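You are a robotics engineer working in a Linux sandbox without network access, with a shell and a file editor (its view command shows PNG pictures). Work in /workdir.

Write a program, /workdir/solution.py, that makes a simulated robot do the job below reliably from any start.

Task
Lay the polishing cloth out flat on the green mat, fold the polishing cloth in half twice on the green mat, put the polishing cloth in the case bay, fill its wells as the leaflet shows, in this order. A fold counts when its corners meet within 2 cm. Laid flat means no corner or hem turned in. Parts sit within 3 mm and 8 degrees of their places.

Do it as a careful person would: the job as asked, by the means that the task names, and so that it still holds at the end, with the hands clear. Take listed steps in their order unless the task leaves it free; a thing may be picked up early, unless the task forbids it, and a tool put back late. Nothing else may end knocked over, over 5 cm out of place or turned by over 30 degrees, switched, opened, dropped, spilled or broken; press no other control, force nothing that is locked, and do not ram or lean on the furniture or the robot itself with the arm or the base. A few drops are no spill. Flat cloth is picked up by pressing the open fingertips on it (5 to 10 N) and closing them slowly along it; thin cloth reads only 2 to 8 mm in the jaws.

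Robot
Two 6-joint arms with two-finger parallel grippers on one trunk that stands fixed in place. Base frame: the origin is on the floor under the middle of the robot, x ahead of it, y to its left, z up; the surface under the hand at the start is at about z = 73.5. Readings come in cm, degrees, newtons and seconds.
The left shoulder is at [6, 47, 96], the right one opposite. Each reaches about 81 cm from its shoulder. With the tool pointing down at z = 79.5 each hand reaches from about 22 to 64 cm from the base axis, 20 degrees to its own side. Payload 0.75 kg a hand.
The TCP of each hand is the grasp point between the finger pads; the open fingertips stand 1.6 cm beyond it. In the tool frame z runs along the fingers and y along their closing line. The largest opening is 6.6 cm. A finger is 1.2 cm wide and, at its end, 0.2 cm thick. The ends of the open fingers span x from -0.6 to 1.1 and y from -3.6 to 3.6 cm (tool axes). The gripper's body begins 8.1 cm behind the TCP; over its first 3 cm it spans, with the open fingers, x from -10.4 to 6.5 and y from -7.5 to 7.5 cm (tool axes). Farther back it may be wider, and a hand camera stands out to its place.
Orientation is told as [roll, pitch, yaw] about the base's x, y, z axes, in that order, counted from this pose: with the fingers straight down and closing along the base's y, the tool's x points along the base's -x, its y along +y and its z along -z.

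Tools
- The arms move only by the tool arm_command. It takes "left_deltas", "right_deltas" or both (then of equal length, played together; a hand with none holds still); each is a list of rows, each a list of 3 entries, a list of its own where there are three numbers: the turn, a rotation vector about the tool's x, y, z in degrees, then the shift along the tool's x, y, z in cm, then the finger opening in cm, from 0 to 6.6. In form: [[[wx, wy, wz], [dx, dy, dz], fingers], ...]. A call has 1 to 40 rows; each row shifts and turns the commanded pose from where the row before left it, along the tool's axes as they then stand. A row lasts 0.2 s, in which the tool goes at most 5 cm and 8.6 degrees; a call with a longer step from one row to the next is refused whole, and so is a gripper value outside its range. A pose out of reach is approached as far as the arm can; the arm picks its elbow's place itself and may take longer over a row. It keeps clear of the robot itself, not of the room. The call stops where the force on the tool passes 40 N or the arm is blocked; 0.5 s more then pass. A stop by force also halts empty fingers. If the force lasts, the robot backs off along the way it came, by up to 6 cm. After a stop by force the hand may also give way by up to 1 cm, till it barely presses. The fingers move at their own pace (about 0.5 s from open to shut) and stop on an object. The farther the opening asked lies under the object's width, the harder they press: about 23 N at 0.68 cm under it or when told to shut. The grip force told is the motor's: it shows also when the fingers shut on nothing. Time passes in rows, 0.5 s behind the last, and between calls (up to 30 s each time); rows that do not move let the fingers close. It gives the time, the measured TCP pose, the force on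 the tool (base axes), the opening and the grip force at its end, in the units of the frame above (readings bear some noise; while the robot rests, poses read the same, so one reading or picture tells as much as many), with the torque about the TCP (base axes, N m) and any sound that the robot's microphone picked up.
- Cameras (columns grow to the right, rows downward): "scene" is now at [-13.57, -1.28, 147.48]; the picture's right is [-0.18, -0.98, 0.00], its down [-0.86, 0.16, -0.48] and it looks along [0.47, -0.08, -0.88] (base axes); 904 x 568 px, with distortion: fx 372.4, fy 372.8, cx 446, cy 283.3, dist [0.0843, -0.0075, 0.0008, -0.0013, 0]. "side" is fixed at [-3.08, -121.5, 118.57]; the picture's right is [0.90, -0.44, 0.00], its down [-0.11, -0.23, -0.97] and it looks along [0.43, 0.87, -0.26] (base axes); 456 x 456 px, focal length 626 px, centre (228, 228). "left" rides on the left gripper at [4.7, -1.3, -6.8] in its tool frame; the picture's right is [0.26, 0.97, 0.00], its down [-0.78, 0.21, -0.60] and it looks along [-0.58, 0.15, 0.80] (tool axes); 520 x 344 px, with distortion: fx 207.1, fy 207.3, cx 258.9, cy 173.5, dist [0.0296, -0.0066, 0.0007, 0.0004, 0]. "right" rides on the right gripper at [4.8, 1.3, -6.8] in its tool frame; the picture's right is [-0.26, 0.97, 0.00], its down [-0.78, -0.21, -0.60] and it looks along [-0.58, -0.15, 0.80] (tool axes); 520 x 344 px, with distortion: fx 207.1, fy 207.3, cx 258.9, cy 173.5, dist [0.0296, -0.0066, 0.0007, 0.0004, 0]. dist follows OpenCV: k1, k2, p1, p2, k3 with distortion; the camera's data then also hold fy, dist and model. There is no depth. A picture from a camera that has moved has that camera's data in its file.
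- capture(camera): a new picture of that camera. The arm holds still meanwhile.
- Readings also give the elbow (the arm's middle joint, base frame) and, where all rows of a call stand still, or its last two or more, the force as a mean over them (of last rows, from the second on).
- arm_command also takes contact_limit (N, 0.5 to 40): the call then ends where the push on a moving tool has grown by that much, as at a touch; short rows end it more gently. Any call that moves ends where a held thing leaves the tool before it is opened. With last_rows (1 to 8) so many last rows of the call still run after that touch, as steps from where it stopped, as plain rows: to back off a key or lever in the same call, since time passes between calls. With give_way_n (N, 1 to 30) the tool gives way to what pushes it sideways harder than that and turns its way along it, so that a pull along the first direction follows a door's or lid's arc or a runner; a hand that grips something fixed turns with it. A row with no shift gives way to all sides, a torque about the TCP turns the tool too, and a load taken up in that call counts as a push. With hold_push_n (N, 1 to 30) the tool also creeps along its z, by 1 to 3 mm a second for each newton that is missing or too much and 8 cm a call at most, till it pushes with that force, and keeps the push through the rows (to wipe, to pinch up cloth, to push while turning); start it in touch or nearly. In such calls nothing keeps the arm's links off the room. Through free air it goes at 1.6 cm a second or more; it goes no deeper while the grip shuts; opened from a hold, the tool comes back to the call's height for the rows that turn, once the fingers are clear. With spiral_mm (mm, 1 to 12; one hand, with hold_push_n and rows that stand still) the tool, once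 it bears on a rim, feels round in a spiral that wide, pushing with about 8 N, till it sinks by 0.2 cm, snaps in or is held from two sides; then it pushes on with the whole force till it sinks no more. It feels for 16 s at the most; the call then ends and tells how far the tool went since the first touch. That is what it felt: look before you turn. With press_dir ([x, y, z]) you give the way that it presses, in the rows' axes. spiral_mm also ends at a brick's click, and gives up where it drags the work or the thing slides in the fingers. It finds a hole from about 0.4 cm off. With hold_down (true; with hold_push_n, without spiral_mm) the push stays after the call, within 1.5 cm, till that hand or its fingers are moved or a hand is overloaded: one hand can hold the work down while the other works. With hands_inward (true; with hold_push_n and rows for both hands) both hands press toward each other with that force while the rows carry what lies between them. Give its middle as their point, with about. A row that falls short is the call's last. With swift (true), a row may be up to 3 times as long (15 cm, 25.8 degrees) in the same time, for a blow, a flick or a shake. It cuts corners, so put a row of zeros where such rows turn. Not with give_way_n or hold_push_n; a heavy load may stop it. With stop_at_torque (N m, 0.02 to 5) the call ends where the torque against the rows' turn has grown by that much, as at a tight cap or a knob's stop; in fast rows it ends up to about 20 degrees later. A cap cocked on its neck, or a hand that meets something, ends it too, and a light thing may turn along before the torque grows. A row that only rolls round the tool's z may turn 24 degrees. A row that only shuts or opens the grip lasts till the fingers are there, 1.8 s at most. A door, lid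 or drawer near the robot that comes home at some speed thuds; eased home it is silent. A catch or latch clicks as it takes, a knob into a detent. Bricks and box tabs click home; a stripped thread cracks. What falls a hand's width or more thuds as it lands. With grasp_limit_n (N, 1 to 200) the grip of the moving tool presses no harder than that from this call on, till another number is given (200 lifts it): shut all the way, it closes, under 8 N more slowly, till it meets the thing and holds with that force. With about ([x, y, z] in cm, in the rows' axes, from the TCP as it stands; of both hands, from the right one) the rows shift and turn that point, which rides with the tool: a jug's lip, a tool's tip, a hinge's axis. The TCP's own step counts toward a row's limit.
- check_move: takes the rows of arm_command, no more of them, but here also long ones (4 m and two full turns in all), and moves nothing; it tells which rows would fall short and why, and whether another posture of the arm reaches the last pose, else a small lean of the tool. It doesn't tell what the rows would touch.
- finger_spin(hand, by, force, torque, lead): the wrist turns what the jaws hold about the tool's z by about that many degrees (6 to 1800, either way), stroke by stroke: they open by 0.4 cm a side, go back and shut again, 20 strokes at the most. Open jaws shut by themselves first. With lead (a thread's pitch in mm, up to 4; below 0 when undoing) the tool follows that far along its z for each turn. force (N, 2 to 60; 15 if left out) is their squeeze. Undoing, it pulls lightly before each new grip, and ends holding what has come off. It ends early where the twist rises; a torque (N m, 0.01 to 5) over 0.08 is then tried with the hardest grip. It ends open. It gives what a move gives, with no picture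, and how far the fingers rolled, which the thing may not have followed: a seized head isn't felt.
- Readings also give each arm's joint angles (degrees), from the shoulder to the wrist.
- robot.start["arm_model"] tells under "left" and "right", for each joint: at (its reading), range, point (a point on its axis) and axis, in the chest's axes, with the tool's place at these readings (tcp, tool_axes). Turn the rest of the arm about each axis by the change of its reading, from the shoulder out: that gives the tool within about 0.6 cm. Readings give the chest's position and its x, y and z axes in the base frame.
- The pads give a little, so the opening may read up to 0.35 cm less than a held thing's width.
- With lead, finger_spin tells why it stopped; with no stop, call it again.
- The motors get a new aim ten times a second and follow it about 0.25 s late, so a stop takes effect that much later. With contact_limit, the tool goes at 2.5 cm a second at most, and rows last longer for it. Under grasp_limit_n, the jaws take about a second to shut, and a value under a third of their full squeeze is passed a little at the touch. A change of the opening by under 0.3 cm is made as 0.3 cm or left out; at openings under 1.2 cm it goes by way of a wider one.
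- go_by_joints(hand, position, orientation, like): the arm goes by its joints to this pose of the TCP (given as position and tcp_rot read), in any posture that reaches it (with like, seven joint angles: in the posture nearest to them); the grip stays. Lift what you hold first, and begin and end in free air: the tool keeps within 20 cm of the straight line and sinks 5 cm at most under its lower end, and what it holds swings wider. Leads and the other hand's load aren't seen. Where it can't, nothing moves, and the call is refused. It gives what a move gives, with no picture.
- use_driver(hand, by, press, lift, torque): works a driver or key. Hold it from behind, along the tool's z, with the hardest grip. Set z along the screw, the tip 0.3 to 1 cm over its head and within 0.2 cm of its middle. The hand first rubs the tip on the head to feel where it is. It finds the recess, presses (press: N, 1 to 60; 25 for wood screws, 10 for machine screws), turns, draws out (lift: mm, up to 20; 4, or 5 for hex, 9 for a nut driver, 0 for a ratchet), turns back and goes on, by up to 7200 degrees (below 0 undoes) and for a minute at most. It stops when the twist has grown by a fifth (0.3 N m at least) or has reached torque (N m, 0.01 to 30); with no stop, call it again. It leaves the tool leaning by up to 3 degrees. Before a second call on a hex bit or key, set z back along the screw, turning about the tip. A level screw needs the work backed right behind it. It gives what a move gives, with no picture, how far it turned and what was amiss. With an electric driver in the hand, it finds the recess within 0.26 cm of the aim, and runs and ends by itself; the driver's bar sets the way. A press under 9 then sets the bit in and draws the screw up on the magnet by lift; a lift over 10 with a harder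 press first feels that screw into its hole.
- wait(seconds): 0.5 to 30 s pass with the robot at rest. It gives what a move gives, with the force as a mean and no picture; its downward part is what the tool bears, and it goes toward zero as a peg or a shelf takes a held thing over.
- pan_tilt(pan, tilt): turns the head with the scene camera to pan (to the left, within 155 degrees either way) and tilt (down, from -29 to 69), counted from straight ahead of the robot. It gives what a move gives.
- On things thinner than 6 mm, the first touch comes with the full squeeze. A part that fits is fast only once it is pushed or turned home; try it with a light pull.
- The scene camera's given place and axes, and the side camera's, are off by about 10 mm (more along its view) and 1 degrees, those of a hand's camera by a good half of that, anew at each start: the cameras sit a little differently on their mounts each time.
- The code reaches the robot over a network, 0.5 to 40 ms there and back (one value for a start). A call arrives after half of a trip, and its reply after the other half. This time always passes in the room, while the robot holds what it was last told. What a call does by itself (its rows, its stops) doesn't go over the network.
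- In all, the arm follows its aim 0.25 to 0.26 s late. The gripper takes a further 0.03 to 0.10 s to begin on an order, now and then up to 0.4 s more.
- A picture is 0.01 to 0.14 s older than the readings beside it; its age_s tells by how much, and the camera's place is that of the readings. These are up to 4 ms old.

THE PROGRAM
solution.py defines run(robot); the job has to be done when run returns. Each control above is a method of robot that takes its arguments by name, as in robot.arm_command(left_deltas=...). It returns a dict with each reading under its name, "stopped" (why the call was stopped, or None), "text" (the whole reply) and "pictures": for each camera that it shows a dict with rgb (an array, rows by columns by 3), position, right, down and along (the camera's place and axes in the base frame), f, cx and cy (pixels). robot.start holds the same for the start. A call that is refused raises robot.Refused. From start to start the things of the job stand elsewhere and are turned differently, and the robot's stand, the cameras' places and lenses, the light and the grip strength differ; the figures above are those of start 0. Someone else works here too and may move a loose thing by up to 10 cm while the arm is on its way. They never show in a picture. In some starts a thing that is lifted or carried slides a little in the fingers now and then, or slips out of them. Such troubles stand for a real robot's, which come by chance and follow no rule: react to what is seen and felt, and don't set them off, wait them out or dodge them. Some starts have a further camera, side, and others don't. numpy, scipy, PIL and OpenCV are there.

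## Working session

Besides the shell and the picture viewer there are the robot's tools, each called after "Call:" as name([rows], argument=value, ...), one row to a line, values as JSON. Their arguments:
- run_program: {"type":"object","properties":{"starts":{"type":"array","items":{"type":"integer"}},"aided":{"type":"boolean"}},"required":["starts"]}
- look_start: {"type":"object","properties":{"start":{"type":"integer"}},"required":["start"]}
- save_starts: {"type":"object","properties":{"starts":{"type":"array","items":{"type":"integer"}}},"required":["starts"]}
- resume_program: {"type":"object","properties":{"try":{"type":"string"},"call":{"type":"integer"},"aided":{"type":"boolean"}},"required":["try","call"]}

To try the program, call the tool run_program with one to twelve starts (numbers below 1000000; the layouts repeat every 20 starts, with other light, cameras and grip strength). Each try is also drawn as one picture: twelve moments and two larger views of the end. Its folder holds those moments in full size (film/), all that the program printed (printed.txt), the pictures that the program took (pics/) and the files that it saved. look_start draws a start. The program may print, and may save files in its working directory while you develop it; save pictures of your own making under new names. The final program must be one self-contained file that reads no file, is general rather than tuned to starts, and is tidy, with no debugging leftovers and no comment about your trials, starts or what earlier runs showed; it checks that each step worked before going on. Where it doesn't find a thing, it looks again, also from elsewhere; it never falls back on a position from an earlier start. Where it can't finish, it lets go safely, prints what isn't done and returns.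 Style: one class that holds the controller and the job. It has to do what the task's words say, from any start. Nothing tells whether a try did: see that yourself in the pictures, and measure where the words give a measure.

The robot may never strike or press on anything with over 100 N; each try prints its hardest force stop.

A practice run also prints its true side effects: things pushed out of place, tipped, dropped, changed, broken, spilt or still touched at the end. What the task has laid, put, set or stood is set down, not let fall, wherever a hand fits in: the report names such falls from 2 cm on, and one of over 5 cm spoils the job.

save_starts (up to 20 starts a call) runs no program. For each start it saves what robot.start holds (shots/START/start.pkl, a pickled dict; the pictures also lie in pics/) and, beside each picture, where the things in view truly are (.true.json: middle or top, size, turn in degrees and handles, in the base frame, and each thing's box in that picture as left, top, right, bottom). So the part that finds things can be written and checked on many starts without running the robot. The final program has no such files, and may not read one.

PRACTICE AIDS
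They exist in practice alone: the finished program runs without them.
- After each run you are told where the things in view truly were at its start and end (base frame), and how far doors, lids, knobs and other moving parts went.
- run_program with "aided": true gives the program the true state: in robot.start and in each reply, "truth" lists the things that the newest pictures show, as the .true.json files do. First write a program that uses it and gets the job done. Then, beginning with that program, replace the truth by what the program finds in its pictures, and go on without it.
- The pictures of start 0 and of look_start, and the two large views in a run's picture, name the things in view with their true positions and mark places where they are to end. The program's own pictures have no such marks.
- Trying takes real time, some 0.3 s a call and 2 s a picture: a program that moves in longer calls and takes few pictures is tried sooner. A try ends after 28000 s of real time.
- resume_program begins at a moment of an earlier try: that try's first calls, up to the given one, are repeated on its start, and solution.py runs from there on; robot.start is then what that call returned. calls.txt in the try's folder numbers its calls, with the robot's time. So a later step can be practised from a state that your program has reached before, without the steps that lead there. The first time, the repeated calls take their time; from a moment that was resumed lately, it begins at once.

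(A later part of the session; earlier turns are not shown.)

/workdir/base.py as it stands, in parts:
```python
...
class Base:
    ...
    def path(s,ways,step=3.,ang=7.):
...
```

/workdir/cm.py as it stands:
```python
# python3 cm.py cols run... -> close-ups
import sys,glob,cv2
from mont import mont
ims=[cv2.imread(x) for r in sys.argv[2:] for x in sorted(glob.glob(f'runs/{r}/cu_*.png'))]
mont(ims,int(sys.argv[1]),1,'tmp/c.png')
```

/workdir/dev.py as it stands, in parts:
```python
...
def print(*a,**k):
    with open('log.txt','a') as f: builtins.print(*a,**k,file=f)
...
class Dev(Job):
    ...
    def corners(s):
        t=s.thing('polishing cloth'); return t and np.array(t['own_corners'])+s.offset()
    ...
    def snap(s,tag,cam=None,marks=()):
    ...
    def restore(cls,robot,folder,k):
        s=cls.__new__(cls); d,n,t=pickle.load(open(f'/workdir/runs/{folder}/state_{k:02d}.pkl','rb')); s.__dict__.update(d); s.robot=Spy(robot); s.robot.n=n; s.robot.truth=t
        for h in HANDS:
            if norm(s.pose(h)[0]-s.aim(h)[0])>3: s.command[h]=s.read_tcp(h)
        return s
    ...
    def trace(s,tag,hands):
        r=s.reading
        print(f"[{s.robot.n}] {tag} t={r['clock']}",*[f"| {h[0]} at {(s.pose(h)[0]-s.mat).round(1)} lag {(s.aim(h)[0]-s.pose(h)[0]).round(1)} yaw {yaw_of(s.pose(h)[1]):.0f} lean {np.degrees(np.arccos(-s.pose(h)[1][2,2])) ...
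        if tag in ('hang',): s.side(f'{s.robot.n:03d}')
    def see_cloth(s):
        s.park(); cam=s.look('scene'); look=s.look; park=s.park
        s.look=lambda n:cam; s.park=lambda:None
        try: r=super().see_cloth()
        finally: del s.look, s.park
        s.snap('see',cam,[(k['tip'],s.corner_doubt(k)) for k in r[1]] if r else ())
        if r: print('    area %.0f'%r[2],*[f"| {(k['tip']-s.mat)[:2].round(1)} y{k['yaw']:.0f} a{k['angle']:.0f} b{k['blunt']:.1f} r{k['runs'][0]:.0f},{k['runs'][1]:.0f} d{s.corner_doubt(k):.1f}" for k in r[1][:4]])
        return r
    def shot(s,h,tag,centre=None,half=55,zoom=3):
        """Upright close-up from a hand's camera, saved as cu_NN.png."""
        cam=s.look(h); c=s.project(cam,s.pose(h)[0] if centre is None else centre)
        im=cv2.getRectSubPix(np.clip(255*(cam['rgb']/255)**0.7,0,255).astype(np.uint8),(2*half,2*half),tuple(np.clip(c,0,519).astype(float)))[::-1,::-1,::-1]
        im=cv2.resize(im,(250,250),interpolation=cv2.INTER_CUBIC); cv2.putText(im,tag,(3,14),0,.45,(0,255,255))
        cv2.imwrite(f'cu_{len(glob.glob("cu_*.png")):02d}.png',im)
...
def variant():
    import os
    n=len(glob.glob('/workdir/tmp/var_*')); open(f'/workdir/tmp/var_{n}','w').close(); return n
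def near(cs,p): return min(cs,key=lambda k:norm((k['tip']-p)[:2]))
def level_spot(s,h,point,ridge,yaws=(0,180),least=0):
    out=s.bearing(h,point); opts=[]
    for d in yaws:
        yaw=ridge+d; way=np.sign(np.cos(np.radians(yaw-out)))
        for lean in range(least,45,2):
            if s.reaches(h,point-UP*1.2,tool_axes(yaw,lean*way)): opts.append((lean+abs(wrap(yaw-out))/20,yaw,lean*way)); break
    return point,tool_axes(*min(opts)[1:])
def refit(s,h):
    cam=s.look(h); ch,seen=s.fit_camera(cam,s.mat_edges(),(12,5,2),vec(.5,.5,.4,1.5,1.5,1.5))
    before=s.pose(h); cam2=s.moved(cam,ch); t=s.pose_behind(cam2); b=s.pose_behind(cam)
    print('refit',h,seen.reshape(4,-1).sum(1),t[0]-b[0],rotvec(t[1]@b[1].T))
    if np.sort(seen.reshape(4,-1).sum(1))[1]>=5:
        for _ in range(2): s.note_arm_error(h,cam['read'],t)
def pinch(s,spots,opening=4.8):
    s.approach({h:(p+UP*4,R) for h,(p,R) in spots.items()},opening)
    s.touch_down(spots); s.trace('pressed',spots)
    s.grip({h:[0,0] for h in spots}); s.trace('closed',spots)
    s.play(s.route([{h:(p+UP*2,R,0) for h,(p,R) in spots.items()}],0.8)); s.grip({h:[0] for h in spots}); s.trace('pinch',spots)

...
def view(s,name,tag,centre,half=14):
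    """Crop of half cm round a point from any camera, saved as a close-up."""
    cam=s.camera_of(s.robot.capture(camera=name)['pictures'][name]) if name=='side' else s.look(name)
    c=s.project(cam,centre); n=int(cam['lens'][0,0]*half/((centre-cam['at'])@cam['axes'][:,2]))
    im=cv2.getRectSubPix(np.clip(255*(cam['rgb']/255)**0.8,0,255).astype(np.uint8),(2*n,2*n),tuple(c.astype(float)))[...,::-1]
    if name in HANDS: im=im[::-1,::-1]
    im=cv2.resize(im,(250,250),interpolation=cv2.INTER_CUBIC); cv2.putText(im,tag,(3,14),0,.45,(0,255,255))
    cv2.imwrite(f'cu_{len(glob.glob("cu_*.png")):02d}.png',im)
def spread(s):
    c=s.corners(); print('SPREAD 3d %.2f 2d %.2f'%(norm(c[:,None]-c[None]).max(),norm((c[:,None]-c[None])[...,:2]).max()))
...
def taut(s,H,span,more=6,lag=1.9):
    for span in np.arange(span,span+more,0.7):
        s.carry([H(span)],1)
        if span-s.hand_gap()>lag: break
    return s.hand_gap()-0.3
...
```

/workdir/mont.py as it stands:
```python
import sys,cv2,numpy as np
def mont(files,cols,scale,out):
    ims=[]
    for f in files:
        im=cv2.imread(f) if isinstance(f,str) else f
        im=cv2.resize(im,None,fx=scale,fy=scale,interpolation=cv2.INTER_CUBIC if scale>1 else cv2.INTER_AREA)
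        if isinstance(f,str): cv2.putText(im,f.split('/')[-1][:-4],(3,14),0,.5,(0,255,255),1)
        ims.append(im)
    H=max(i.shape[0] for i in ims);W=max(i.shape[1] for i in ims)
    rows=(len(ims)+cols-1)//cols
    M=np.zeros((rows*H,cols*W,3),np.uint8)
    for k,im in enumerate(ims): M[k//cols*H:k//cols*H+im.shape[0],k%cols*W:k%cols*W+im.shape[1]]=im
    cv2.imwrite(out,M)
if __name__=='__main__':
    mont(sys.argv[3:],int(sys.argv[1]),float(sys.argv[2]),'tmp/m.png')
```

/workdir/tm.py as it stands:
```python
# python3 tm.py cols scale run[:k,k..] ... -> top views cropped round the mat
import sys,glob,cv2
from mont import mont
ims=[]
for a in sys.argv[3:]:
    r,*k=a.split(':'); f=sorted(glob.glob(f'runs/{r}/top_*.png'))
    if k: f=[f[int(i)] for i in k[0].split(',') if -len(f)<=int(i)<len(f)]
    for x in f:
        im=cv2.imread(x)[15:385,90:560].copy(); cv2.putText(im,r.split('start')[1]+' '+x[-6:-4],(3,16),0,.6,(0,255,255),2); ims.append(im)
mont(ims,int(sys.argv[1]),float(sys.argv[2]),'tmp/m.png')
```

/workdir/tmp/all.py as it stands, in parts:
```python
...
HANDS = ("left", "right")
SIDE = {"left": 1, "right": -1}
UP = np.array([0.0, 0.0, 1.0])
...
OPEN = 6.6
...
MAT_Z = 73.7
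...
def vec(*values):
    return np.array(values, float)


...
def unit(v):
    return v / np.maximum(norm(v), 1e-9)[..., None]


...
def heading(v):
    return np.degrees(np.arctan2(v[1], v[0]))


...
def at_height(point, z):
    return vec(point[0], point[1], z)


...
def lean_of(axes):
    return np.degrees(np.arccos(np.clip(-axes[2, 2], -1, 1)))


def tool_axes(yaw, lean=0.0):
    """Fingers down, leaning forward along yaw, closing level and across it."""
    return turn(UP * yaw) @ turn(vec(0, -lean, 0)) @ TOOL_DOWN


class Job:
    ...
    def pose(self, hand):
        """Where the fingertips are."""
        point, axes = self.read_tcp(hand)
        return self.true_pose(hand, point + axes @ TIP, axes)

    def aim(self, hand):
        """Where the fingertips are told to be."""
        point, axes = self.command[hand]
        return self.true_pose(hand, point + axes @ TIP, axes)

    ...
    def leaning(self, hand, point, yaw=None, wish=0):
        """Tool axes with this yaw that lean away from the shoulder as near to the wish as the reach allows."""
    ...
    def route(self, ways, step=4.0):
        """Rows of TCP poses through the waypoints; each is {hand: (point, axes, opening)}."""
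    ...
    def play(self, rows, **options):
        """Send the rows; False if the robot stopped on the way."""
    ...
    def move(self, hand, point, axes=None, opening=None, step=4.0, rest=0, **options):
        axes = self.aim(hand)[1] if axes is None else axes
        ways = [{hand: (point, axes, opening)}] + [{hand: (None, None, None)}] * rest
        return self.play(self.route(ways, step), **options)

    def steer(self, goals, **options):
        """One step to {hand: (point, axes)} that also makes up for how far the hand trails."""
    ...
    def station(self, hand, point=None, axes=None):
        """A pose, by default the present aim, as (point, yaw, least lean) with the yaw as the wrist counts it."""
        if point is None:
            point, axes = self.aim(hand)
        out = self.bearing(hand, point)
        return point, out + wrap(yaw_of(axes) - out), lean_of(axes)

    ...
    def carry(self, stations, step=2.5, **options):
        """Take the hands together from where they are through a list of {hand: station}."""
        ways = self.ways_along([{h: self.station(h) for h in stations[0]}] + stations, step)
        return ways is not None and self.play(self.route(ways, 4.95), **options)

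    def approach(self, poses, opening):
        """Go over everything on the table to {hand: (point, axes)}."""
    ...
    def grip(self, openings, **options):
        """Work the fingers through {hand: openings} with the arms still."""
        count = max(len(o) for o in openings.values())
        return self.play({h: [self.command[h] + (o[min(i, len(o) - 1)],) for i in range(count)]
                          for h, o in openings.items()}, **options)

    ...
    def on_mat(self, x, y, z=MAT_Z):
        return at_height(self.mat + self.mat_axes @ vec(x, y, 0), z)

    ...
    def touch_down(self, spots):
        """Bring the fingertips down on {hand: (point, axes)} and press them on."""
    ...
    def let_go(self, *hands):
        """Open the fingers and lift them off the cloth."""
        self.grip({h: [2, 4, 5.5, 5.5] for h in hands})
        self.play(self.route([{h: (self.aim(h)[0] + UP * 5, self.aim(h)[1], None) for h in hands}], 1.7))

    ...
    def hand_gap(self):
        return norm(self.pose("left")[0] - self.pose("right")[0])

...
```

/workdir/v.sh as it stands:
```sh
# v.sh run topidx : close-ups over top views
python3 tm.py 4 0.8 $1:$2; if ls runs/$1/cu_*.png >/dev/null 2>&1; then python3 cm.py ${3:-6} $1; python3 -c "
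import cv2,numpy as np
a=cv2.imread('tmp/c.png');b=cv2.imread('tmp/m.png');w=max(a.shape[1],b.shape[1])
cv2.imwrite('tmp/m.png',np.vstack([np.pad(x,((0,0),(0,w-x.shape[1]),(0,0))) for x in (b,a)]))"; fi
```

Call:
resume_program(try="033_start0", call=149, aided=true)

```text
start 0: the program ran to its end; ended at 264 s after 50 calls; force stops 0; side effects: none; picture: runs/034_start0/film.png
truly, at the start (base frame, cm): polishing cloth middle [51.6, 38.3, 74.9], its own corners [[55.9, 45.3, 72.0], [48.5, 39.7, 73.6], [42.5, 30.1, 73.6], [62.6, 35.6, 73.6]], 27% lying open; green mat top [51.0, 6.0, 73.7], turned -90.0 degrees; case bay top [56.5, -25.0, 73.9], turned -90.0 degrees; lens spray middle [32.7, -27.9, 77.9], turned 76.0 degrees; dust blower middle [41.3, -27.2, 77.9], turned -83.0 degrees; swab tube middle [33.1, -17.2, 77.3], turned -169.0 degrees; dusting brush middle [42.0, -33.4, 77.1], turned -109.0 degrees; grease pot middle [41.3, -20.6, 75.3], turned 159.0 degrees; colour filter middle [36.6, -38.0, 75.1], turned -121.0 degrees; colour filter middle [49.2, -49.6, 75.1], turned 172.0 degrees; optics care case middle [56.5, -30.0, 74.7], turned -90.0 degrees; narrow copper plate middle [37.0, -49.5, 74.9], turned -90.0 degrees; wide copper plate middle [37.0, -54.5, 74.9], turned -90.0 degrees; plate rest middle [37.0, -58.5, 74.1], turned 0.0 degrees; wide copper plate middle [37.0, -61.3, 74.9], turned -90.0 degrees; lower cell frame middle [47.0, -60.0, 74.1], turned -90.0 degrees
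truly, at the end (base frame, cm): polishing cloth middle [43.2, 9.5, 74.8], its own corners [[35.2, -1.1, 74.2], [36.2, 1.7, 74.4], [39.9, 4.1, 75.1], [36.1, 11.2, 73.8]], 31% lying open; green mat top [51.0, 6.0, 73.7], turned -90.0 degrees; case bay top [56.5, -25.0, 73.9], turned -90.0 degrees; lens spray middle [32.7, -27.9, 77.9], turned 76.0 degrees; dust blower middle [41.3, -27.2, 77.9], turned -83.0 degrees; swab tube middle [33.1, -17.2, 77.3], turned -169.0 degrees; dusting brush middle [42.0, -33.4, 77.1], turned -109.0 degrees; grease pot middle [41.3, -20.6, 75.3], turned 159.0 degrees; colour filter middle [36.6, -38.0, 75.1], turned -121.0 degrees; colour filter middle [49.2, -49.6, 75.1], turned 172.0 degrees; narrow copper plate middle [37.0, -49.5, 74.9], turned -90.0 degrees; wide copper plate middle [37.0, -54.5, 74.9], turned -90.0 degrees; plate rest middle [37.0, -58.5, 74.1], turned 0.0 degrees; wide copper plate middle [37.0, -61.3, 74.9], turned -90.0 degrees; narrow copper plate middle [37.0, -66.7, 74.9], turned -90.0 degrees; lower cell frame middle [47.0, -60.0, 74.1], turned -90.0 degrees
```

```bash
cd /workdir; r=$(ls runs | tail -1); cut -c1-250 runs/$r/log.txt | tail -n +3; sh v.sh $r 2,3,4,5 6
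```

```text
left hand view None
right hand view (array([-0.38,  0.11,  0.  ]), np.float64(-0.8350567328537437))
[165] pressed t=225.8 | l at [-16.   -8.8  -0.1] lag [-0.2  0.2 -0.8] yaw 13 lean 32 F [-6.6, 12.6, 10.1] op 5.22 gf 0.9 | r at [ -5.3 -14.1   0.1] lag [-0.3  0.2 -0.8] yaw 105 lean 0 F [-14.6, -15.2, 11.9] op 5.31 gf 2.6
[166] closed t=231.5 | l at [-15.9  -8.9  -0.1] lag [-0.3  0.2 -0.8] yaw 14 lean 32 F [-5.6, 9.6, 7.5] op 0.38 gf 6.7 | r at [ -5.4 -13.9   0.1] lag [-0.3  0.  -0.8] yaw 106 lean 0 F [-9.3, -9.2, 10.7] op 0.46 gf 2.1
[168] pinch t=234.1 | l at [-16.   -8.2   1.4] lag [-0.1 -0.2  0.9] yaw 14 lean 32 F [2.3, -6.3, -5.5] op 0.35 gf 6.4 | r at [ -5.8 -14.2   0.6] lag [0.4 0.1 1.4] yaw 106 lean 1 F [5.4, 7.1, -5.1] op 0.13 gf 23.2
[171] SNAP 11 taken t=234.1 [[9.1, 10.2, 0.1], [-5.7, -14.4, 0.7], [-6.5, -14.0, 0.5], [8.6, 9.6, 0.9]] top 77.2 open 0.46
True
gap 11.830879459474152 span 12.708685410023397
[178] SNAP 12 hung t=243.3 [[-10.0, -6.4, 2.9], [-13.3, -8.9, 30.0], [-13.2, -6.2, 31.5], [-7.9, -0.9, 3.3]] top 105.6 open 0.11
True
[185] SNAP 13 half t=250.9 [[-16.0, -6.7, 0.7], [1.3, -9.0, 10.6], [3.4, -5.7, 7.5], [-14.7, 5.5, 0.1]] top 86.1 open 0.39
{'left': (array([-13.3 ,  12.27,   0.1 ]), np.float64(-57.69958466545724)), 'right': (array([-15.61,  -6.59,   0.1 ]), np.float64(41.53072121258648))}
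True
[190] placed t=256.4 | l at [-12.8   8.9   1.1] lag [-0.1  0.7 -0.6] yaw -52 lean 20 F [-1.8, 0.0, 1.6] op 0.3 gf 5.7 | r at [-14.4  -3.5   0.9] lag [ 0.2 -0.3  0.7] yaw 38 lean 30 F [5.0, 10.3, -5.0] op 0.11 gf 23.4
{'left': array([-12.55,   8.99,   1.2 ]), 'right': array([-14.06,  -3.63,   1.2 ])}
[191] SNAP 14 placed t=256.4 [[-16.0, -6.8, 0.3], [-13.9, -4.3, 0.9], [-11.4, -1.4, 1.2], [-14.8, 5.2, 0.1]] top 78.2 open 0.29
[199] SNAP 15 see t=263.5 [[-15.8, -7.1, 0.5], [-14.8, -4.3, 0.7], [-11.1, -1.9, 1.4], [-14.9, 5.2, 0.1]] top 78.1 open 0.31
    area 285 | [-15.7  -7.2] y42 a89 b0.3 r14,20 d0.2 | [ 1.3 10.8] y-131 a92 b0.4 r11,11 d0.3 | [-13.1  12.3] y-62 a93 b0.4 r10,10 d0.5 | [-1.7 -7. ] y129 a109 b0.3 r8,14 d0.9
SPREAD 3d 12.34 2d 12.33
```

View /workdir/tmp/m.png

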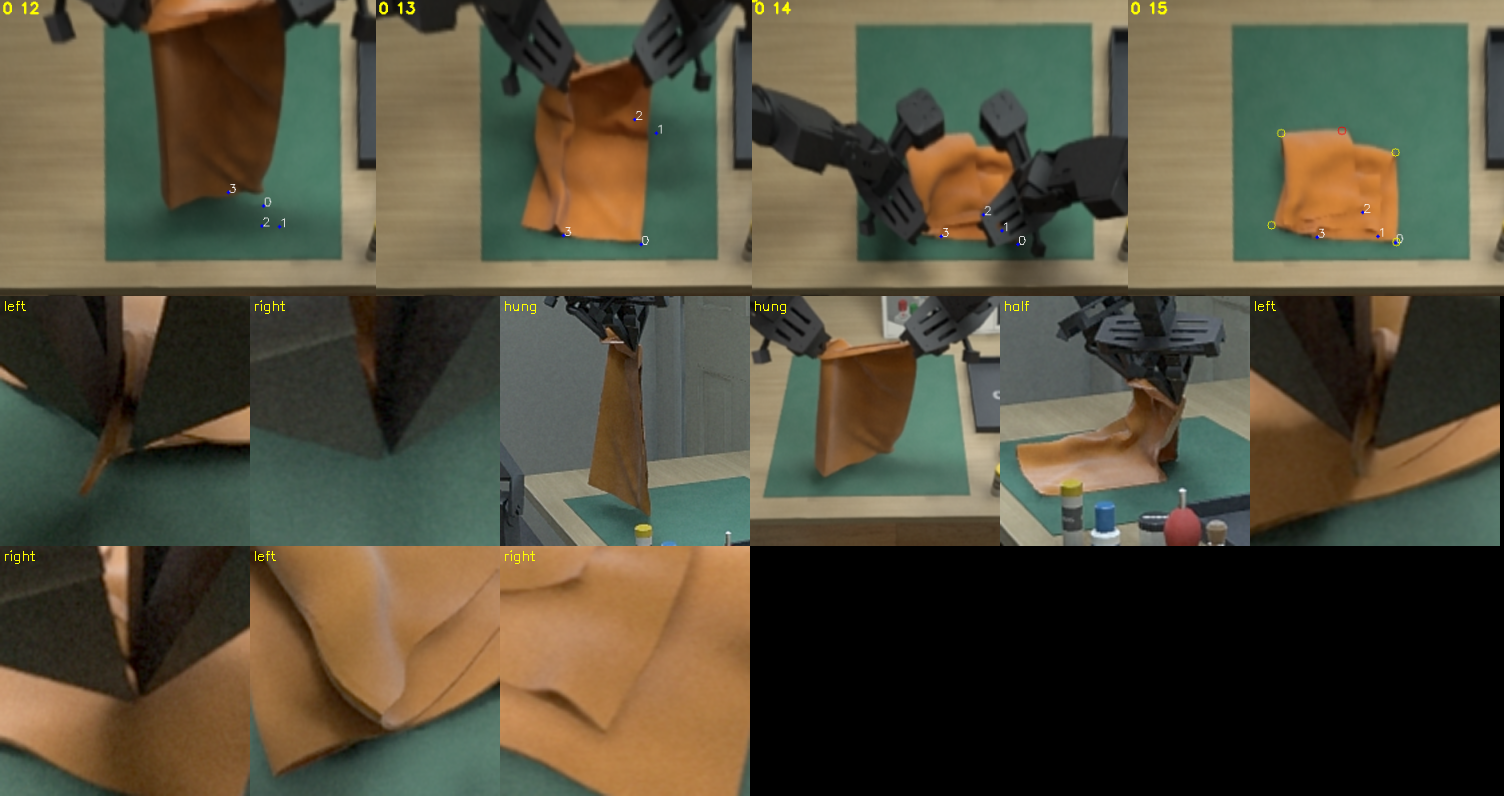

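```bash
cd /workdir; rm -f tmp/var_*; cat > solution.py <<'E'
import sys; sys.path.insert(0,'/workdir')
from dev import *
from dev import print
def run(robot):
    s=Dev.restore(robot,'033_start0',9); v=variant(); h='left'
    c=s.corners(); a,b=(c[0]+c[3])/2,(c[1]+c[2])/2; inward=np.cross(UP,unit(at_height(a-b,0)))
    inset,extra,lean=((0.9,1.3,24),(0.0,0.8,24))[v]
    p=at_height(a+(b-a)*0.4+inward*inset,MAT_Z+0.3); R=tool_axes(heading(-inward),lean)
    s.approach({h:(p+UP*14,R)},OPEN); refit(s,h)
    s.approach({h:(p+UP*4,R)},5); s.touch_down({h:(p,R)}); s.trace('pressed',[h])
    s.move(h,s.aim(h)[0]-UP*extra,step=0.4); s.trace('harder',[h]); s.shot(h,'pressed',half=90)
    s.grip({h:[2.5,2.5]}); s.shot(h,'half',half=90)
    s.grip({h:[0,0]}); s.trace('closed',[h]); s.shot(h,'closed',half=90)
    s.move(h,p+UP*3,R,0,step=0.8,rest=2); s.trace('up',[h]); s.shot(h,'up',half=90)
    s.move(h,p+UP*8,R,0,step=1,rest=1); s.shot(h,'up',half=130); view(s,'side','up',p+UP*4,12); s.snap('up')
E
```

```text
(no output)
```

Call:
resume_program(try="033_start0", call=149, aided=true)

```text
start 0: the program ran to its end; ended at 232 s after 24 calls; force stops 0; side effects: cc cloth is still touched; picture: runs/035_start0/film.png
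truly, at the start (base frame, cm): polishing cloth middle [51.6, 38.3, 74.9], its own corners [[55.9, 45.3, 72.0], [48.5, 39.7, 73.6], [42.5, 30.1, 73.6], [62.6, 35.6, 73.6]], 27% lying open; green mat top [51.0, 6.0, 73.7], turned -90.0 degrees; case bay top [56.5, -25.0, 73.9], turned -90.0 degrees; lens spray middle [32.7, -27.9, 77.9], turned 76.0 degrees; dust blower middle [41.3, -27.2, 77.9], turned -83.0 degrees; swab tube middle [33.1, -17.2, 77.3], turned -169.0 degrees; dusting brush middle [42.0, -33.4, 77.1], turned -109.0 degrees; grease pot middle [41.3, -20.6, 75.3], turned 159.0 degrees; colour filter middle [36.6, -38.0, 75.1], turned -121.0 degrees; colour filter middle [49.2, -49.6, 75.1], turned 172.0 degrees; optics care case middle [56.5, -30.0, 74.7], turned -90.0 degrees; narrow copper plate middle [37.0, -49.5, 74.9], turned -90.0 degrees; wide copper plate middle [37.0, -54.5, 74.9], turned -90.0 degrees; plate rest middle [37.0, -58.5, 74.1], turned 0.0 degrees; wide copper plate middle [37.0, -61.3, 74.9], turned -90.0 degrees; lower cell frame middle [47.0, -60.0, 74.1], turned -90.0 degrees
truly, at the end (base frame, cm): polishing cloth middle [48.1, 6.3, 74.9], its own corners [[60.7, 16.2, 74.0], [46.2, -9.4, 74.0], [51.7, -7.5, 74.3], [59.8, 10.6, 74.2]], 50% lying open; green mat top [51.0, 6.0, 73.7], turned -90.0 degrees; case bay top [56.5, -25.0, 73.9], turned -90.0 degrees; lens spray middle [32.7, -27.9, 77.9], turned 76.0 degrees; dust blower middle [41.3, -27.2, 77.9], turned -83.0 degrees; swab tube middle [33.1, -17.2, 77.3], turned -169.0 degrees; dusting brush middle [42.0, -33.4, 77.1], turned -109.0 degrees; grease pot middle [41.3, -20.6, 75.3], turned 159.0 degrees; colour filter middle [36.6, -38.0, 75.1], turned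 -121.0 degrees; colour filter middle [49.2, -49.6, 75.1], turned 172.0 degrees; narrow copper plate middle [37.0, -49.5, 74.9], turned -90.0 degrees; wide copper plate middle [37.0, -54.5, 74.9], turned -90.0 degrees; plate rest middle [37.0, -58.5, 74.1], turned 0.0 degrees; wide copper plate middle [37.0, -61.3, 74.9], turned -90.0 degrees; leaflet middle [85.7, -16.8, 86.8], turned -86.0 degrees; narrow copper plate middle [37.0, -66.7, 74.9], turned -90.0 degrees
```

Call:
resume_program(try="033_start0", call=149, aided=true)

```text
start 0: the program ran to its end; ended at 228 s after 24 calls; force stops 0; side effects: cc cloth is still touched; picture: runs/036_start0/film.png
truly, at the start (base frame, cm): polishing cloth middle [51.6, 38.3, 74.9], its own corners [[55.9, 45.3, 72.0], [48.5, 39.7, 73.6], [42.5, 30.1, 73.6], [62.6, 35.6, 73.6]], 27% lying open; green mat top [51.0, 6.0, 73.7], turned -90.0 degrees; case bay top [56.5, -25.0, 73.9], turned -90.0 degrees; lens spray middle [32.7, -27.9, 77.9], turned 76.0 degrees; dust blower middle [41.3, -27.2, 77.9], turned -83.0 degrees; swab tube middle [33.1, -17.2, 77.3], turned -169.0 degrees; dusting brush middle [42.0, -33.4, 77.1], turned -109.0 degrees; grease pot middle [41.3, -20.6, 75.3], turned 159.0 degrees; colour filter middle [36.6, -38.0, 75.1], turned -121.0 degrees; colour filter middle [49.2, -49.6, 75.1], turned 172.0 degrees; optics care case middle [56.5, -30.0, 74.7], turned -90.0 degrees; narrow copper plate middle [37.0, -49.5, 74.9], turned -90.0 degrees; wide copper plate middle [37.0, -54.5, 74.9], turned -90.0 degrees; plate rest middle [37.0, -58.5, 74.1], turned 0.0 degrees; wide copper plate middle [37.0, -61.3, 74.9], turned -90.0 degrees; lower cell frame middle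 [47.0, -60.0, 74.1], turned -90.0 degrees
truly, at the end (base frame, cm): polishing cloth middle [48.3, 5.9, 75.0], its own corners [[60.6, 16.1, 74.3], [46.2, -9.4, 74.1], [51.2, -8.5, 74.3], [58.8, 8.1, 73.8]], 49% lying open; case bay top [56.5, -25.0, 73.9], turned -90.0 degrees; lens spray middle [32.7, -27.9, 77.9], turned 76.0 degrees; dust blower middle [41.3, -27.2, 77.9], turned -83.0 degrees; swab tube middle [33.1, -17.2, 77.3], turned -169.0 degrees; dusting brush middle [42.0, -33.4, 77.1], turned -109.0 degrees; grease pot middle [41.3, -20.6, 75.3], turned 159.0 degrees; colour filter middle [36.6, -38.0, 75.1], turned -121.0 degrees; colour filter middle [49.2, -49.6, 75.1], turned 172.0 degrees; narrow copper plate middle [37.0, -49.5, 74.9], turned -90.0 degrees; wide copper plate middle [37.0, -54.5, 74.9], turned -90.0 degrees; plate rest middle [37.0, -58.5, 74.1], turned 0.0 degrees; wide copper plate middle [37.0, -61.3, 74.9], turned -90.0 degrees; leaflet middle [85.7, -16.8, 86.8], turned -86.0 degrees; narrow copper plate middle [37.0, -66.7, 74.9], turned -90.0 degrees; optics care case middle [56.5, -30.0, 74.7], turned -90.0 degrees
```

```bash
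cd /workdir; for r in $(ls runs | tail -2); do cut -c1-250 runs/$r/log.txt; done; python3 cm.py 6 $(ls runs | tail -2)
```

```text
refit left [30  7  0 11] [-0.01  0.09 -0.19] [ 0.02 -0.14  0.02]
[161] pressed t=218.3 | l at [3.1 0.1 0.5] lag [-0.2  0.2 -1.2] yaw -29 lean 24 F [-11.5, 10.3, 12.0] op 4.98 gf 0.0
[162] harder t=219.7 | l at [ 3.7 -0.3  0.5] lag [-0.8  0.6 -2.4] yaw -30 lean 26 F [-12.4, 9.9, 18.1] op 4.98 gf 0.0
[166] closed t=227.5 | l at [ 4.  -0.6  0.5] lag [-1.1  0.9 -2.5] yaw -30 lean 27 F [-0.5, -0.5, 13.9] op 0.78 gf 4.8
[168] up t=229.9 | l at [2.6 0.3 1.8] lag [ 0.4 -0.   1.5] yaw -29 lean 23 F [7.2, -7.3, -6.0] op 0.24 gf 20.4
[173] SNAP 10 up t=231.7 [[9.7, 10.2, 0.3], [-4.8, -15.4, 0.3], [0.7, -13.5, 0.6], [8.8, 4.6, 0.5]] top 81.2 open 0.5
refit left [30  5  0 10] [ 0.11  0.16 -0.17] [0.03 0.07 0.04]
[161] pressed t=218.6 | l at [ 4.1 -0.5  0.5] lag [-0.1  0.5 -1.2] yaw -30 lean 25 F [-11.8, 9.9, 12.1] op 4.98 gf 0.0
[162] harder t=219.7 | l at [ 4.4 -0.8  0.5] lag [-0.4  0.8 -2. ] yaw -30 lean 26 F [-12.6, 9.2, 15.0] op 4.98 gf 0.0
[166] closed t=223.7 | l at [ 4.7 -0.9  0.4] lag [-0.7  0.9 -2. ] yaw -30 lean 27 F [-4.0, 4.1, 9.7] op 1.02 gf 21.9
[168] up t=226.0 | l at [3.5 0.2 1.6] lag [ 0.3 -0.3  1.7] yaw -29 lean 23 F [7.1, -6.5, -5.8] op 0.99 gf 21.1
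[173] SNAP 10 up t=227.8 [[7.3, 9.6, 0.6], [-7.1, -15.9, 0.4], [-2.1, -15.0, 0.6], [5.5, 1.7, 0.1]] top 81.6 open 0.49
```

View /workdir/tmp/c.png

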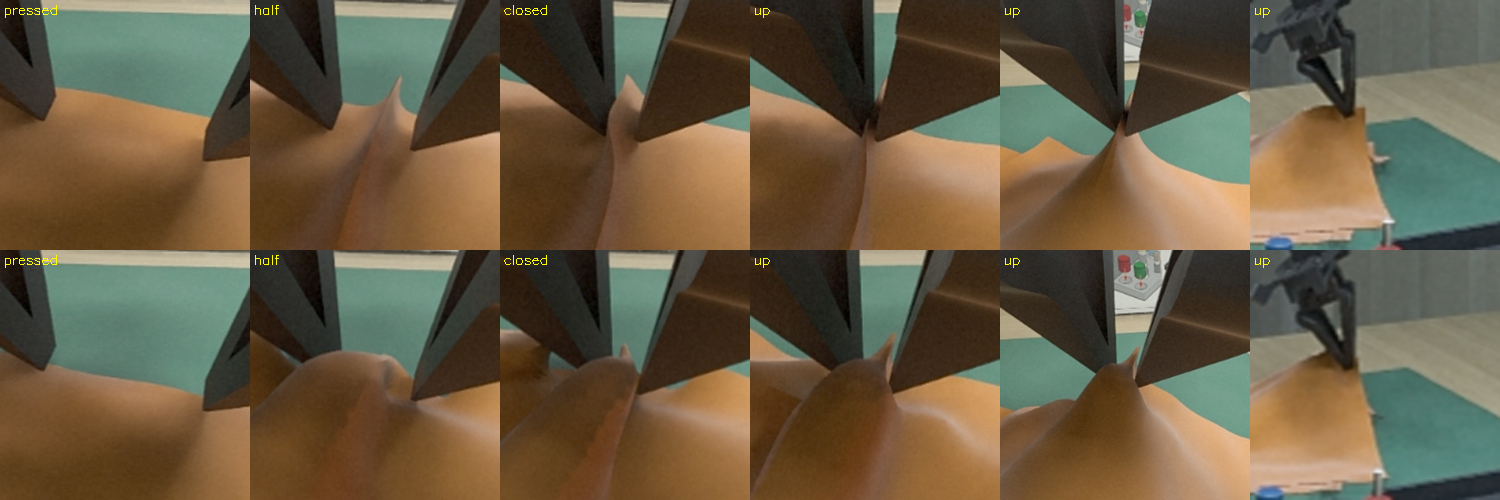

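```bash
cd /workdir; rm -f tmp/var_*; cat > solution.py <<'E'
import sys; sys.path.insert(0,'/workdir')
from dev import *
from dev import print
def run(robot):
    s=Dev.restore(robot,'023_start0',10); h='right'
    o,cs,A=s.see_cloth(); T=lambda x,y:near(cs,s.on_mat(x,y))['tip']
    a,b=T(-11,15),T(-11,-15); inward=np.cross(unit(a-b),UP)
    p=at_height((a+b)/2+inward*1.2,MAT_Z+0.3); hem=p+inward*13
    q=hem+vec(6,10,11); s.approach({'left':(q,s.leaning('left',q,-110))},OPEN)
    pinch(s,{h:level_spot(s,h,p,heading(inward),(180,),20)},5.6)
    R=s.aim(h)[1]
    for d in (0,2,4,6,8):
        s.move(h,p-inward*d+UP*1.6,R,step=0.7,rest=1); s.trace('drag',[h])
        view(s,'left',f'd{d}',hem-inward*(d+4),14); s.snap('d')
E
```

```text
(no output)
```

Call:
resume_program(try="023_start0", call=154, aided=true)

```text
start 0: the program ran to its end; ended at 240 s after 30 calls; force stops 0; side effects: cc cloth is still touched; picture: runs/037_start0/film.png
truly, at the start (base frame, cm): polishing cloth middle [51.6, 38.3, 74.9], its own corners [[55.9, 45.3, 72.0], [48.5, 39.7, 73.6], [42.5, 30.1, 73.6], [62.6, 35.6, 73.6]], 27% lying open; green mat top [51.0, 6.0, 73.7], turned -90.0 degrees; case bay top [56.5, -25.0, 73.9], turned -90.0 degrees; lens spray middle [32.7, -27.9, 77.9], turned 76.0 degrees; dust blower middle [41.3, -27.2, 77.9], turned -83.0 degrees; swab tube middle [33.1, -17.2, 77.3], turned -169.0 degrees; dusting brush middle [42.0, -33.4, 77.1], turned -109.0 degrees; grease pot middle [41.3, -20.6, 75.3], turned 159.0 degrees; colour filter middle [36.6, -38.0, 75.1], turned -121.0 degrees; colour filter middle [49.2, -49.6, 75.1], turned 172.0 degrees; optics care case middle [56.5, -30.0, 74.7], turned -90.0 degrees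; narrow copper plate middle [37.0, -49.5, 74.9], turned -90.0 degrees; wide copper plate middle [37.0, -54.5, 74.9], turned -90.0 degrees; plate rest middle [37.0, -58.5, 74.1], turned 0.0 degrees; wide copper plate middle [37.0, -61.3, 74.9], turned -90.0 degrees; lower cell frame middle [47.0, -60.0, 74.1], turned -90.0 degrees
truly, at the end (base frame, cm): polishing cloth middle [42.0, 3.3, 74.3], its own corners [[48.5, 15.6, 74.3], [52.4, -6.0, 74.0], [52.1, -6.1, 74.4], [47.4, 14.8, 74.7]], 43% lying open; green mat top [51.0, 6.0, 73.7], turned -90.0 degrees; case bay top [56.5, -25.0, 73.9], turned -90.0 degrees; lens spray middle [32.7, -27.9, 77.9], turned 76.0 degrees; dust blower middle [41.3, -27.2, 77.9], turned -83.0 degrees; swab tube middle [33.1, -17.2, 77.3], turned -169.0 degrees; dusting brush middle [42.0, -33.4, 77.1], turned -109.0 degrees; grease pot middle [41.3, -20.6, 75.3], turned 159.0 degrees; colour filter middle [36.6, -38.0, 75.1], turned -121.0 degrees; colour filter middle [49.2, -49.6, 75.1], turned 172.0 degrees; leaflet middle [85.7, -16.8, 86.8], turned -86.0 degrees; optics care case middle [56.5, -30.0, 74.7], turned -90.0 degrees
```

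```bash
cd /workdir; r=$(ls runs | tail -1); cut -c1-250 runs/$r/log.txt | tail -n +3; sh v.sh $r 1,2,3,5 6
```

```text
[166] pressed t=228.6 | r at [-9.8 -1.6  0.7] lag [-1.3  0.1 -1.5] yaw -178 lean 20 F [-9.6, -16.7, 12.2] op 5.49 gf 0.0
[167] closed t=230.8 | r at [-9.8 -0.9  0.7] lag [-1.2 -0.5 -1.5] yaw -178 lean 21 F [-6.8, -12.2, 8.0] op 0.46 gf 21.9
[169] pinch t=233.0 | r at [-9.2 -2.2  1.2] lag [-0.7  0.7  1.1] yaw -178 lean 20 F [-3.0, -5.5, -2.4] op 0.21 gf 16.6
[170] drag t=233.9 | r at [-9.1 -2.1  1.3] lag [-0.7  0.6  0.6] yaw -178 lean 20 F [-0.2, 0.2, -2.3] op 0.21 gf 16.1
[172] SNAP 12 d t=233.9 [[0.9, 13.4, 0.6], [3.5, -15.5, 0.1], [3.3, -16.3, 0.6], [0.1, 12.4, 0.9]] top 76.3 open 0.45
[173] drag t=235.4 | r at [-10.6  -2.5   1. ] lag [-1.3  0.9  0.9] yaw -178 lean 21 F [10.9, 17.9, -5.3] op 0.21 gf 16.1
[175] SNAP 13 d t=235.4 [[0.4, 13.0, 0.6], [3.5, -15.4, 0.1], [3.3, -15.9, 0.6], [-0.5, 11.9, 0.9]] top 76.5 open 0.45
[176] drag t=236.9 | r at [-12.6  -2.6   1. ] lag [-1.3  0.9  0.9] yaw -178 lean 21 F [10.3, 18.4, -5.8] op 0.21 gf 16.3
[178] SNAP 14 d t=236.9 [[-0.4, 11.8, 0.5], [3.4, -14.4, 0.2], [3.3, -14.5, 0.7], [-1.4, 10.9, 1.0]] top 77.0 open 0.45
[179] drag t=238.3 | r at [-14.5  -2.6   1. ] lag [-1.4  0.8  0.9] yaw -178 lean 21 F [7.1, 16.8, -5.8] op 0.21 gf 16.4
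[181] SNAP 15 d t=238.3 [[-1.4, 10.8, 0.5], [2.7, -13.1, 0.3], [2.4, -13.2, 0.7], [-2.4, 9.9, 0.9]] top 77.6 open 0.44
[182] drag t=239.8 | r at [-16.5  -2.8   1. ] lag [-1.4  0.9  0.9] yaw -178 lean 21 F [6.6, 14.5, -5.2] op 0.21 gf 16.4
[184] SNAP 16 d t=239.8 [[-2.5, 9.6, 0.6], [1.4, -12.0, 0.3], [1.1, -12.1, 0.7], [-3.6, 8.8, 1.0]] top 78.0 open 0.43
```

View /workdir/tmp/m.png

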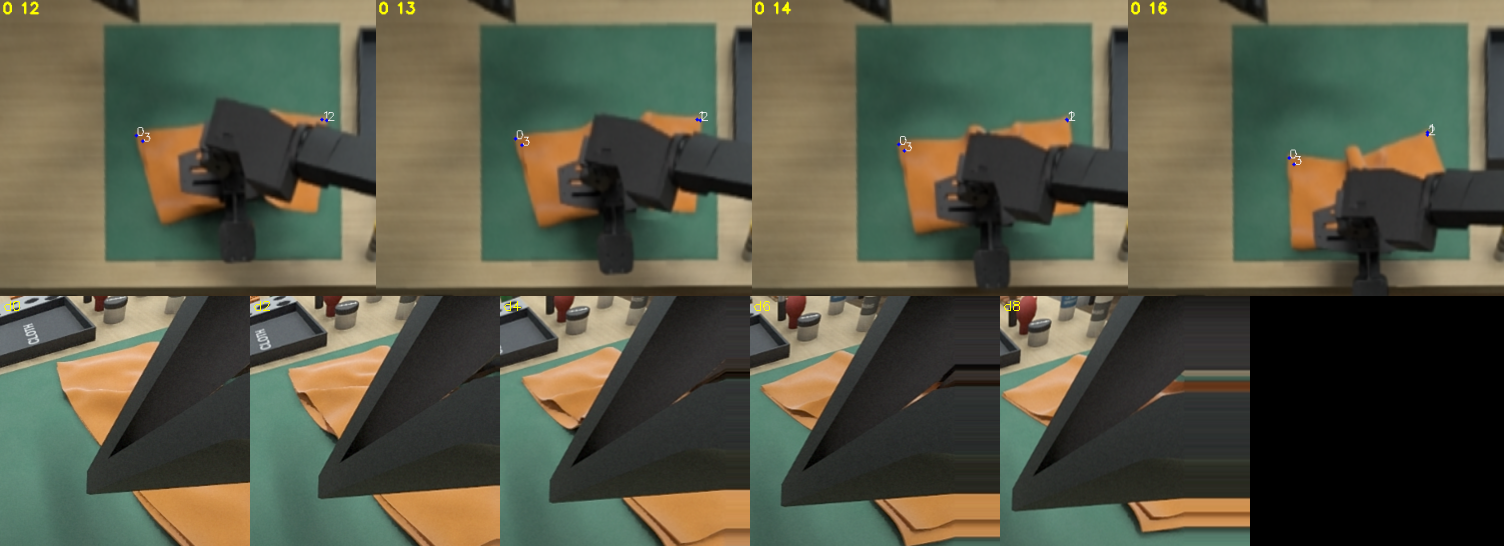

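```bash
cd /workdir; rm -f tmp/var_*; cat > solution.py <<'E'
import sys; sys.path.insert(0,'/workdir')
from dev import *
from dev import print
def run(robot):
    s=Dev.restore(robot,'023_start0',10); h='right'; v=variant()
    op,z,d=((5.0,3,5.5),(6.4,5,7))[v]
    o,cs,A=s.see_cloth(); T=lambda x,y:near(cs,s.on_mat(x,y))['tip']
    a,b=T(-11,15),T(-11,-15); inward=np.cross(unit(a-b),UP); along=unit(a-b)
    p=at_height((a+b)/2+inward*0.7,MAT_Z+0.3)
    pinch(s,{h:level_spot(s,h,p,heading(inward),(180,),20)},op)
    R=s.aim(h)[1]; s.shot(h,'R')
    s.move(h,p+UP*z,R,step=0.7)
    for f in np.linspace(0.2,1,5): s.steer({h:(p-inward*d*f+UP*z,R)})
    s.trace('drag',[h]); s.snap('dragged'); c=s.corners()
    mid=at_height(c.mean(0),MAT_Z+0.3); q=s.pose(h)[0]; q=mid+inward*((q-mid)@inward+12.6)
    S=level_spot(s,'left',q,heading(inward),(0,),14); print('hem spot',q-s.mat,lean_of(S[1]))
    s.approach({'left':(q+UP*12+along*10,S[1])},OPEN); s.play(s.route([{'left':(q+UP*7,S[1],None)}],3)); s.shot('left','over',q+UP*2,80)
    s.touch_down({'left':S}); s.trace('pressed',['left']); s.shot('left','pressed',half=90)
    s.grip({'left':[0,0]}); s.move('left',q+UP*z,S[1],0,step=1,rest=1); s.trace('up',HANDS); s.shot('left','up',half=90); s.snap('both')
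    st={k:s.station(k) for k in HANDS}; g=s.hand_gap(); c=at_height(s.pose('left')[0]+s.pose('right')[0],0)/2
    H=lambda dy,z,span:{k:(at_height(c+inward*SIDE[k]*span/2+along*dy,MAT_Z+z),st[k][1],st[k][2]) for k in HANDS}
    s.carry([H(0,17,g)],1.5); span=taut(s,lambda sp:H(0,17,sp),g,4,1.6); print('gap',g,'span',span)
    s.snap('hung'); view(s,'side','hung',at_height(c,MAT_Z+9),12); view(s,'scene','hung',at_height(c,MAT_Z+9),12)
    s.carry([H(5,16.5,span)],1); s.robot.wait(seconds=1)
    print(s.carry([H(5,15.5,span),H(-4,8,span),H(-10,3.5,span),H(-13,1.3,span)],3))
    s.trace('laid',HANDS); s.let_go(*HANDS)
    s.play(s.route([{k:(s.aim(k)[0]+vec(0,SIDE[k]*10,8),s.aim(k)[1],None) for k in HANDS}],3))
    s.see_cloth(); spread(s)
E
```

```text
(no output)
```

Call:
resume_program(try="023_start0", call=154, aided=true)

```text
start 0: the program ran to its end; ended at 274 s after 55 calls; force stops 0; side effects: none; picture: runs/038_start0/film.png
truly, at the start (base frame, cm): polishing cloth middle [51.6, 38.3, 74.9], its own corners [[55.9, 45.3, 72.0], [48.5, 39.7, 73.6], [42.5, 30.1, 73.6], [62.6, 35.6, 73.6]], 27% lying open; green mat top [51.0, 6.0, 73.7], turned -90.0 degrees; case bay top [56.5, -25.0, 73.9], turned -90.0 degrees; lens spray middle [32.7, -27.9, 77.9], turned 76.0 degrees; dust blower middle [41.3, -27.2, 77.9], turned -83.0 degrees; swab tube middle [33.1, -17.2, 77.3], turned -169.0 degrees; dusting brush middle [42.0, -33.4, 77.1], turned -109.0 degrees; grease pot middle [41.3, -20.6, 75.3], turned 159.0 degrees; colour filter middle [36.6, -38.0, 75.1], turned -121.0 degrees; colour filter middle [49.2, -49.6, 75.1], turned 172.0 degrees; optics care case middle [56.5, -30.0, 74.7], turned -90.0 degrees; narrow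 copper plate middle [37.0, -49.5, 74.9], turned -90.0 degrees; wide copper plate middle [37.0, -54.5, 74.9], turned -90.0 degrees; plate rest middle [37.0, -58.5, 74.1], turned 0.0 degrees; wide copper plate middle [37.0, -61.3, 74.9], turned -90.0 degrees; lower cell frame middle [47.0, -60.0, 74.1], turned -90.0 degrees
truly, at the end (base frame, cm): polishing cloth middle [50.7, 1.8, 74.9], its own corners [[54.8, 16.6, 75.1], [47.4, -6.8, 74.0], [55.6, 7.4, 73.8], [57.2, 5.7, 74.4]], 28% lying open; green mat top [51.0, 6.0, 73.7], turned -90.0 degrees; case bay top [56.5, -25.0, 73.9], turned -90.0 degrees; lens spray middle [32.7, -27.9, 77.9], turned 76.0 degrees; dust blower middle [41.3, -27.2, 77.9], turned -83.0 degrees; swab tube middle [33.2, -17.2, 77.3], turned -169.0 degrees; dusting brush middle [42.0, -33.4, 77.1], turned -109.0 degrees; grease pot middle [41.3, -20.6, 75.3], turned 159.0 degrees; colour filter middle [36.6, -38.0, 75.1], turned -121.0 degrees; colour filter middle [49.2, -49.6, 75.1], turned 172.0 degrees; narrow copper plate middle [37.0, -49.5, 74.9], turned -90.0 degrees; wide copper plate middle [37.0, -54.5, 74.9], turned -90.0 degrees; plate rest middle [37.0, -58.5, 74.1], turned 0.0 degrees; wide copper plate middle [37.0, -61.3, 74.9], turned -90.0 degrees; narrow copper plate middle [37.0, -66.7, 74.9], turned -90.0 degrees; lower cell frame middle [47.0, -60.0, 74.1], turned -90.0 degrees
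```

Call:
resume_program(try="023_start0", call=154, aided=true)

```text
start 0: the program ran to its end; ended at 275 s after 54 calls; force stops 0; side effects: none; picture: runs/039_start0/film.png
truly, at the start (base frame, cm): polishing cloth middle [51.6, 38.3, 74.9], its own corners [[55.9, 45.3, 72.0], [48.5, 39.7, 73.6], [42.5, 30.1, 73.6], [62.6, 35.6, 73.6]], 27% lying open; green mat top [51.0, 6.0, 73.7], turned -90.0 degrees; case bay top [56.5, -25.0, 73.9], turned -90.0 degrees; lens spray middle [32.7, -27.9, 77.9], turned 76.0 degrees; dust blower middle [41.3, -27.2, 77.9], turned -83.0 degrees; swab tube middle [33.1, -17.2, 77.3], turned -169.0 degrees; dusting brush middle [42.0, -33.4, 77.1], turned -109.0 degrees; grease pot middle [41.3, -20.6, 75.3], turned 159.0 degrees; colour filter middle [36.6, -38.0, 75.1], turned -121.0 degrees; colour filter middle [49.2, -49.6, 75.1], turned 172.0 degrees; optics care case middle [56.5, -30.0, 74.7], turned -90.0 degrees; narrow copper plate middle [37.0, -49.5, 74.9], turned -90.0 degrees; wide copper plate middle [37.0, -54.5, 74.9], turned -90.0 degrees; plate rest middle [37.0, -58.5, 74.1], turned 0.0 degrees; wide copper plate middle [37.0, -61.3, 74.9], turned -90.0 degrees; lower cell frame middle [47.0, -60.0, 74.1], turned -90.0 degrees
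truly, at the end (base frame, cm): polishing cloth middle [42.5, -4.5, 74.4], its own corners [[49.1, 2.2, 74.4], [50.4, 2.2, 73.8], [52.2, -0.4, 74.1], [49.5, 0.4, 74.9]], 27% lying open; green mat top [51.0, 6.0, 73.7], turned -90.0 degrees; case bay top [56.5, -25.0, 73.9], turned -90.0 degrees; lens spray middle [32.7, -27.9, 77.9], turned 76.0 degrees; dust blower middle [41.3, -27.2, 77.9], turned -83.0 degrees; swab tube middle [33.2, -20.5, 74.6], turned -179.0 degrees; dusting brush middle [42.0, -33.4, 77.1], turned -109.0 degrees; grease pot middle [41.3, -20.6, 75.3], turned 159.0 degrees; colour filter middle [36.6, -38.0, 75.1], turned -121.0 degrees; colour filter middle [49.2, -49.6, 75.1], turned 172.0 degrees; narrow copper plate middle [37.0, -49.5, 74.9], turned -90.0 degrees; wide copper plate middle [37.0, -54.5, 74.9], turned -90.0 degrees; plate rest middle [37.0, -58.5, 74.1], turned 0.0 degrees; wide copper plate middle [37.0, -61.3, 74.9], turned -90.0 degrees; narrow copper plate middle [37.0, -66.7, 74.9], turned -90.0 degrees; lower cell frame middle [47.0, -60.0, 74.1], turned -90.0 degrees
```

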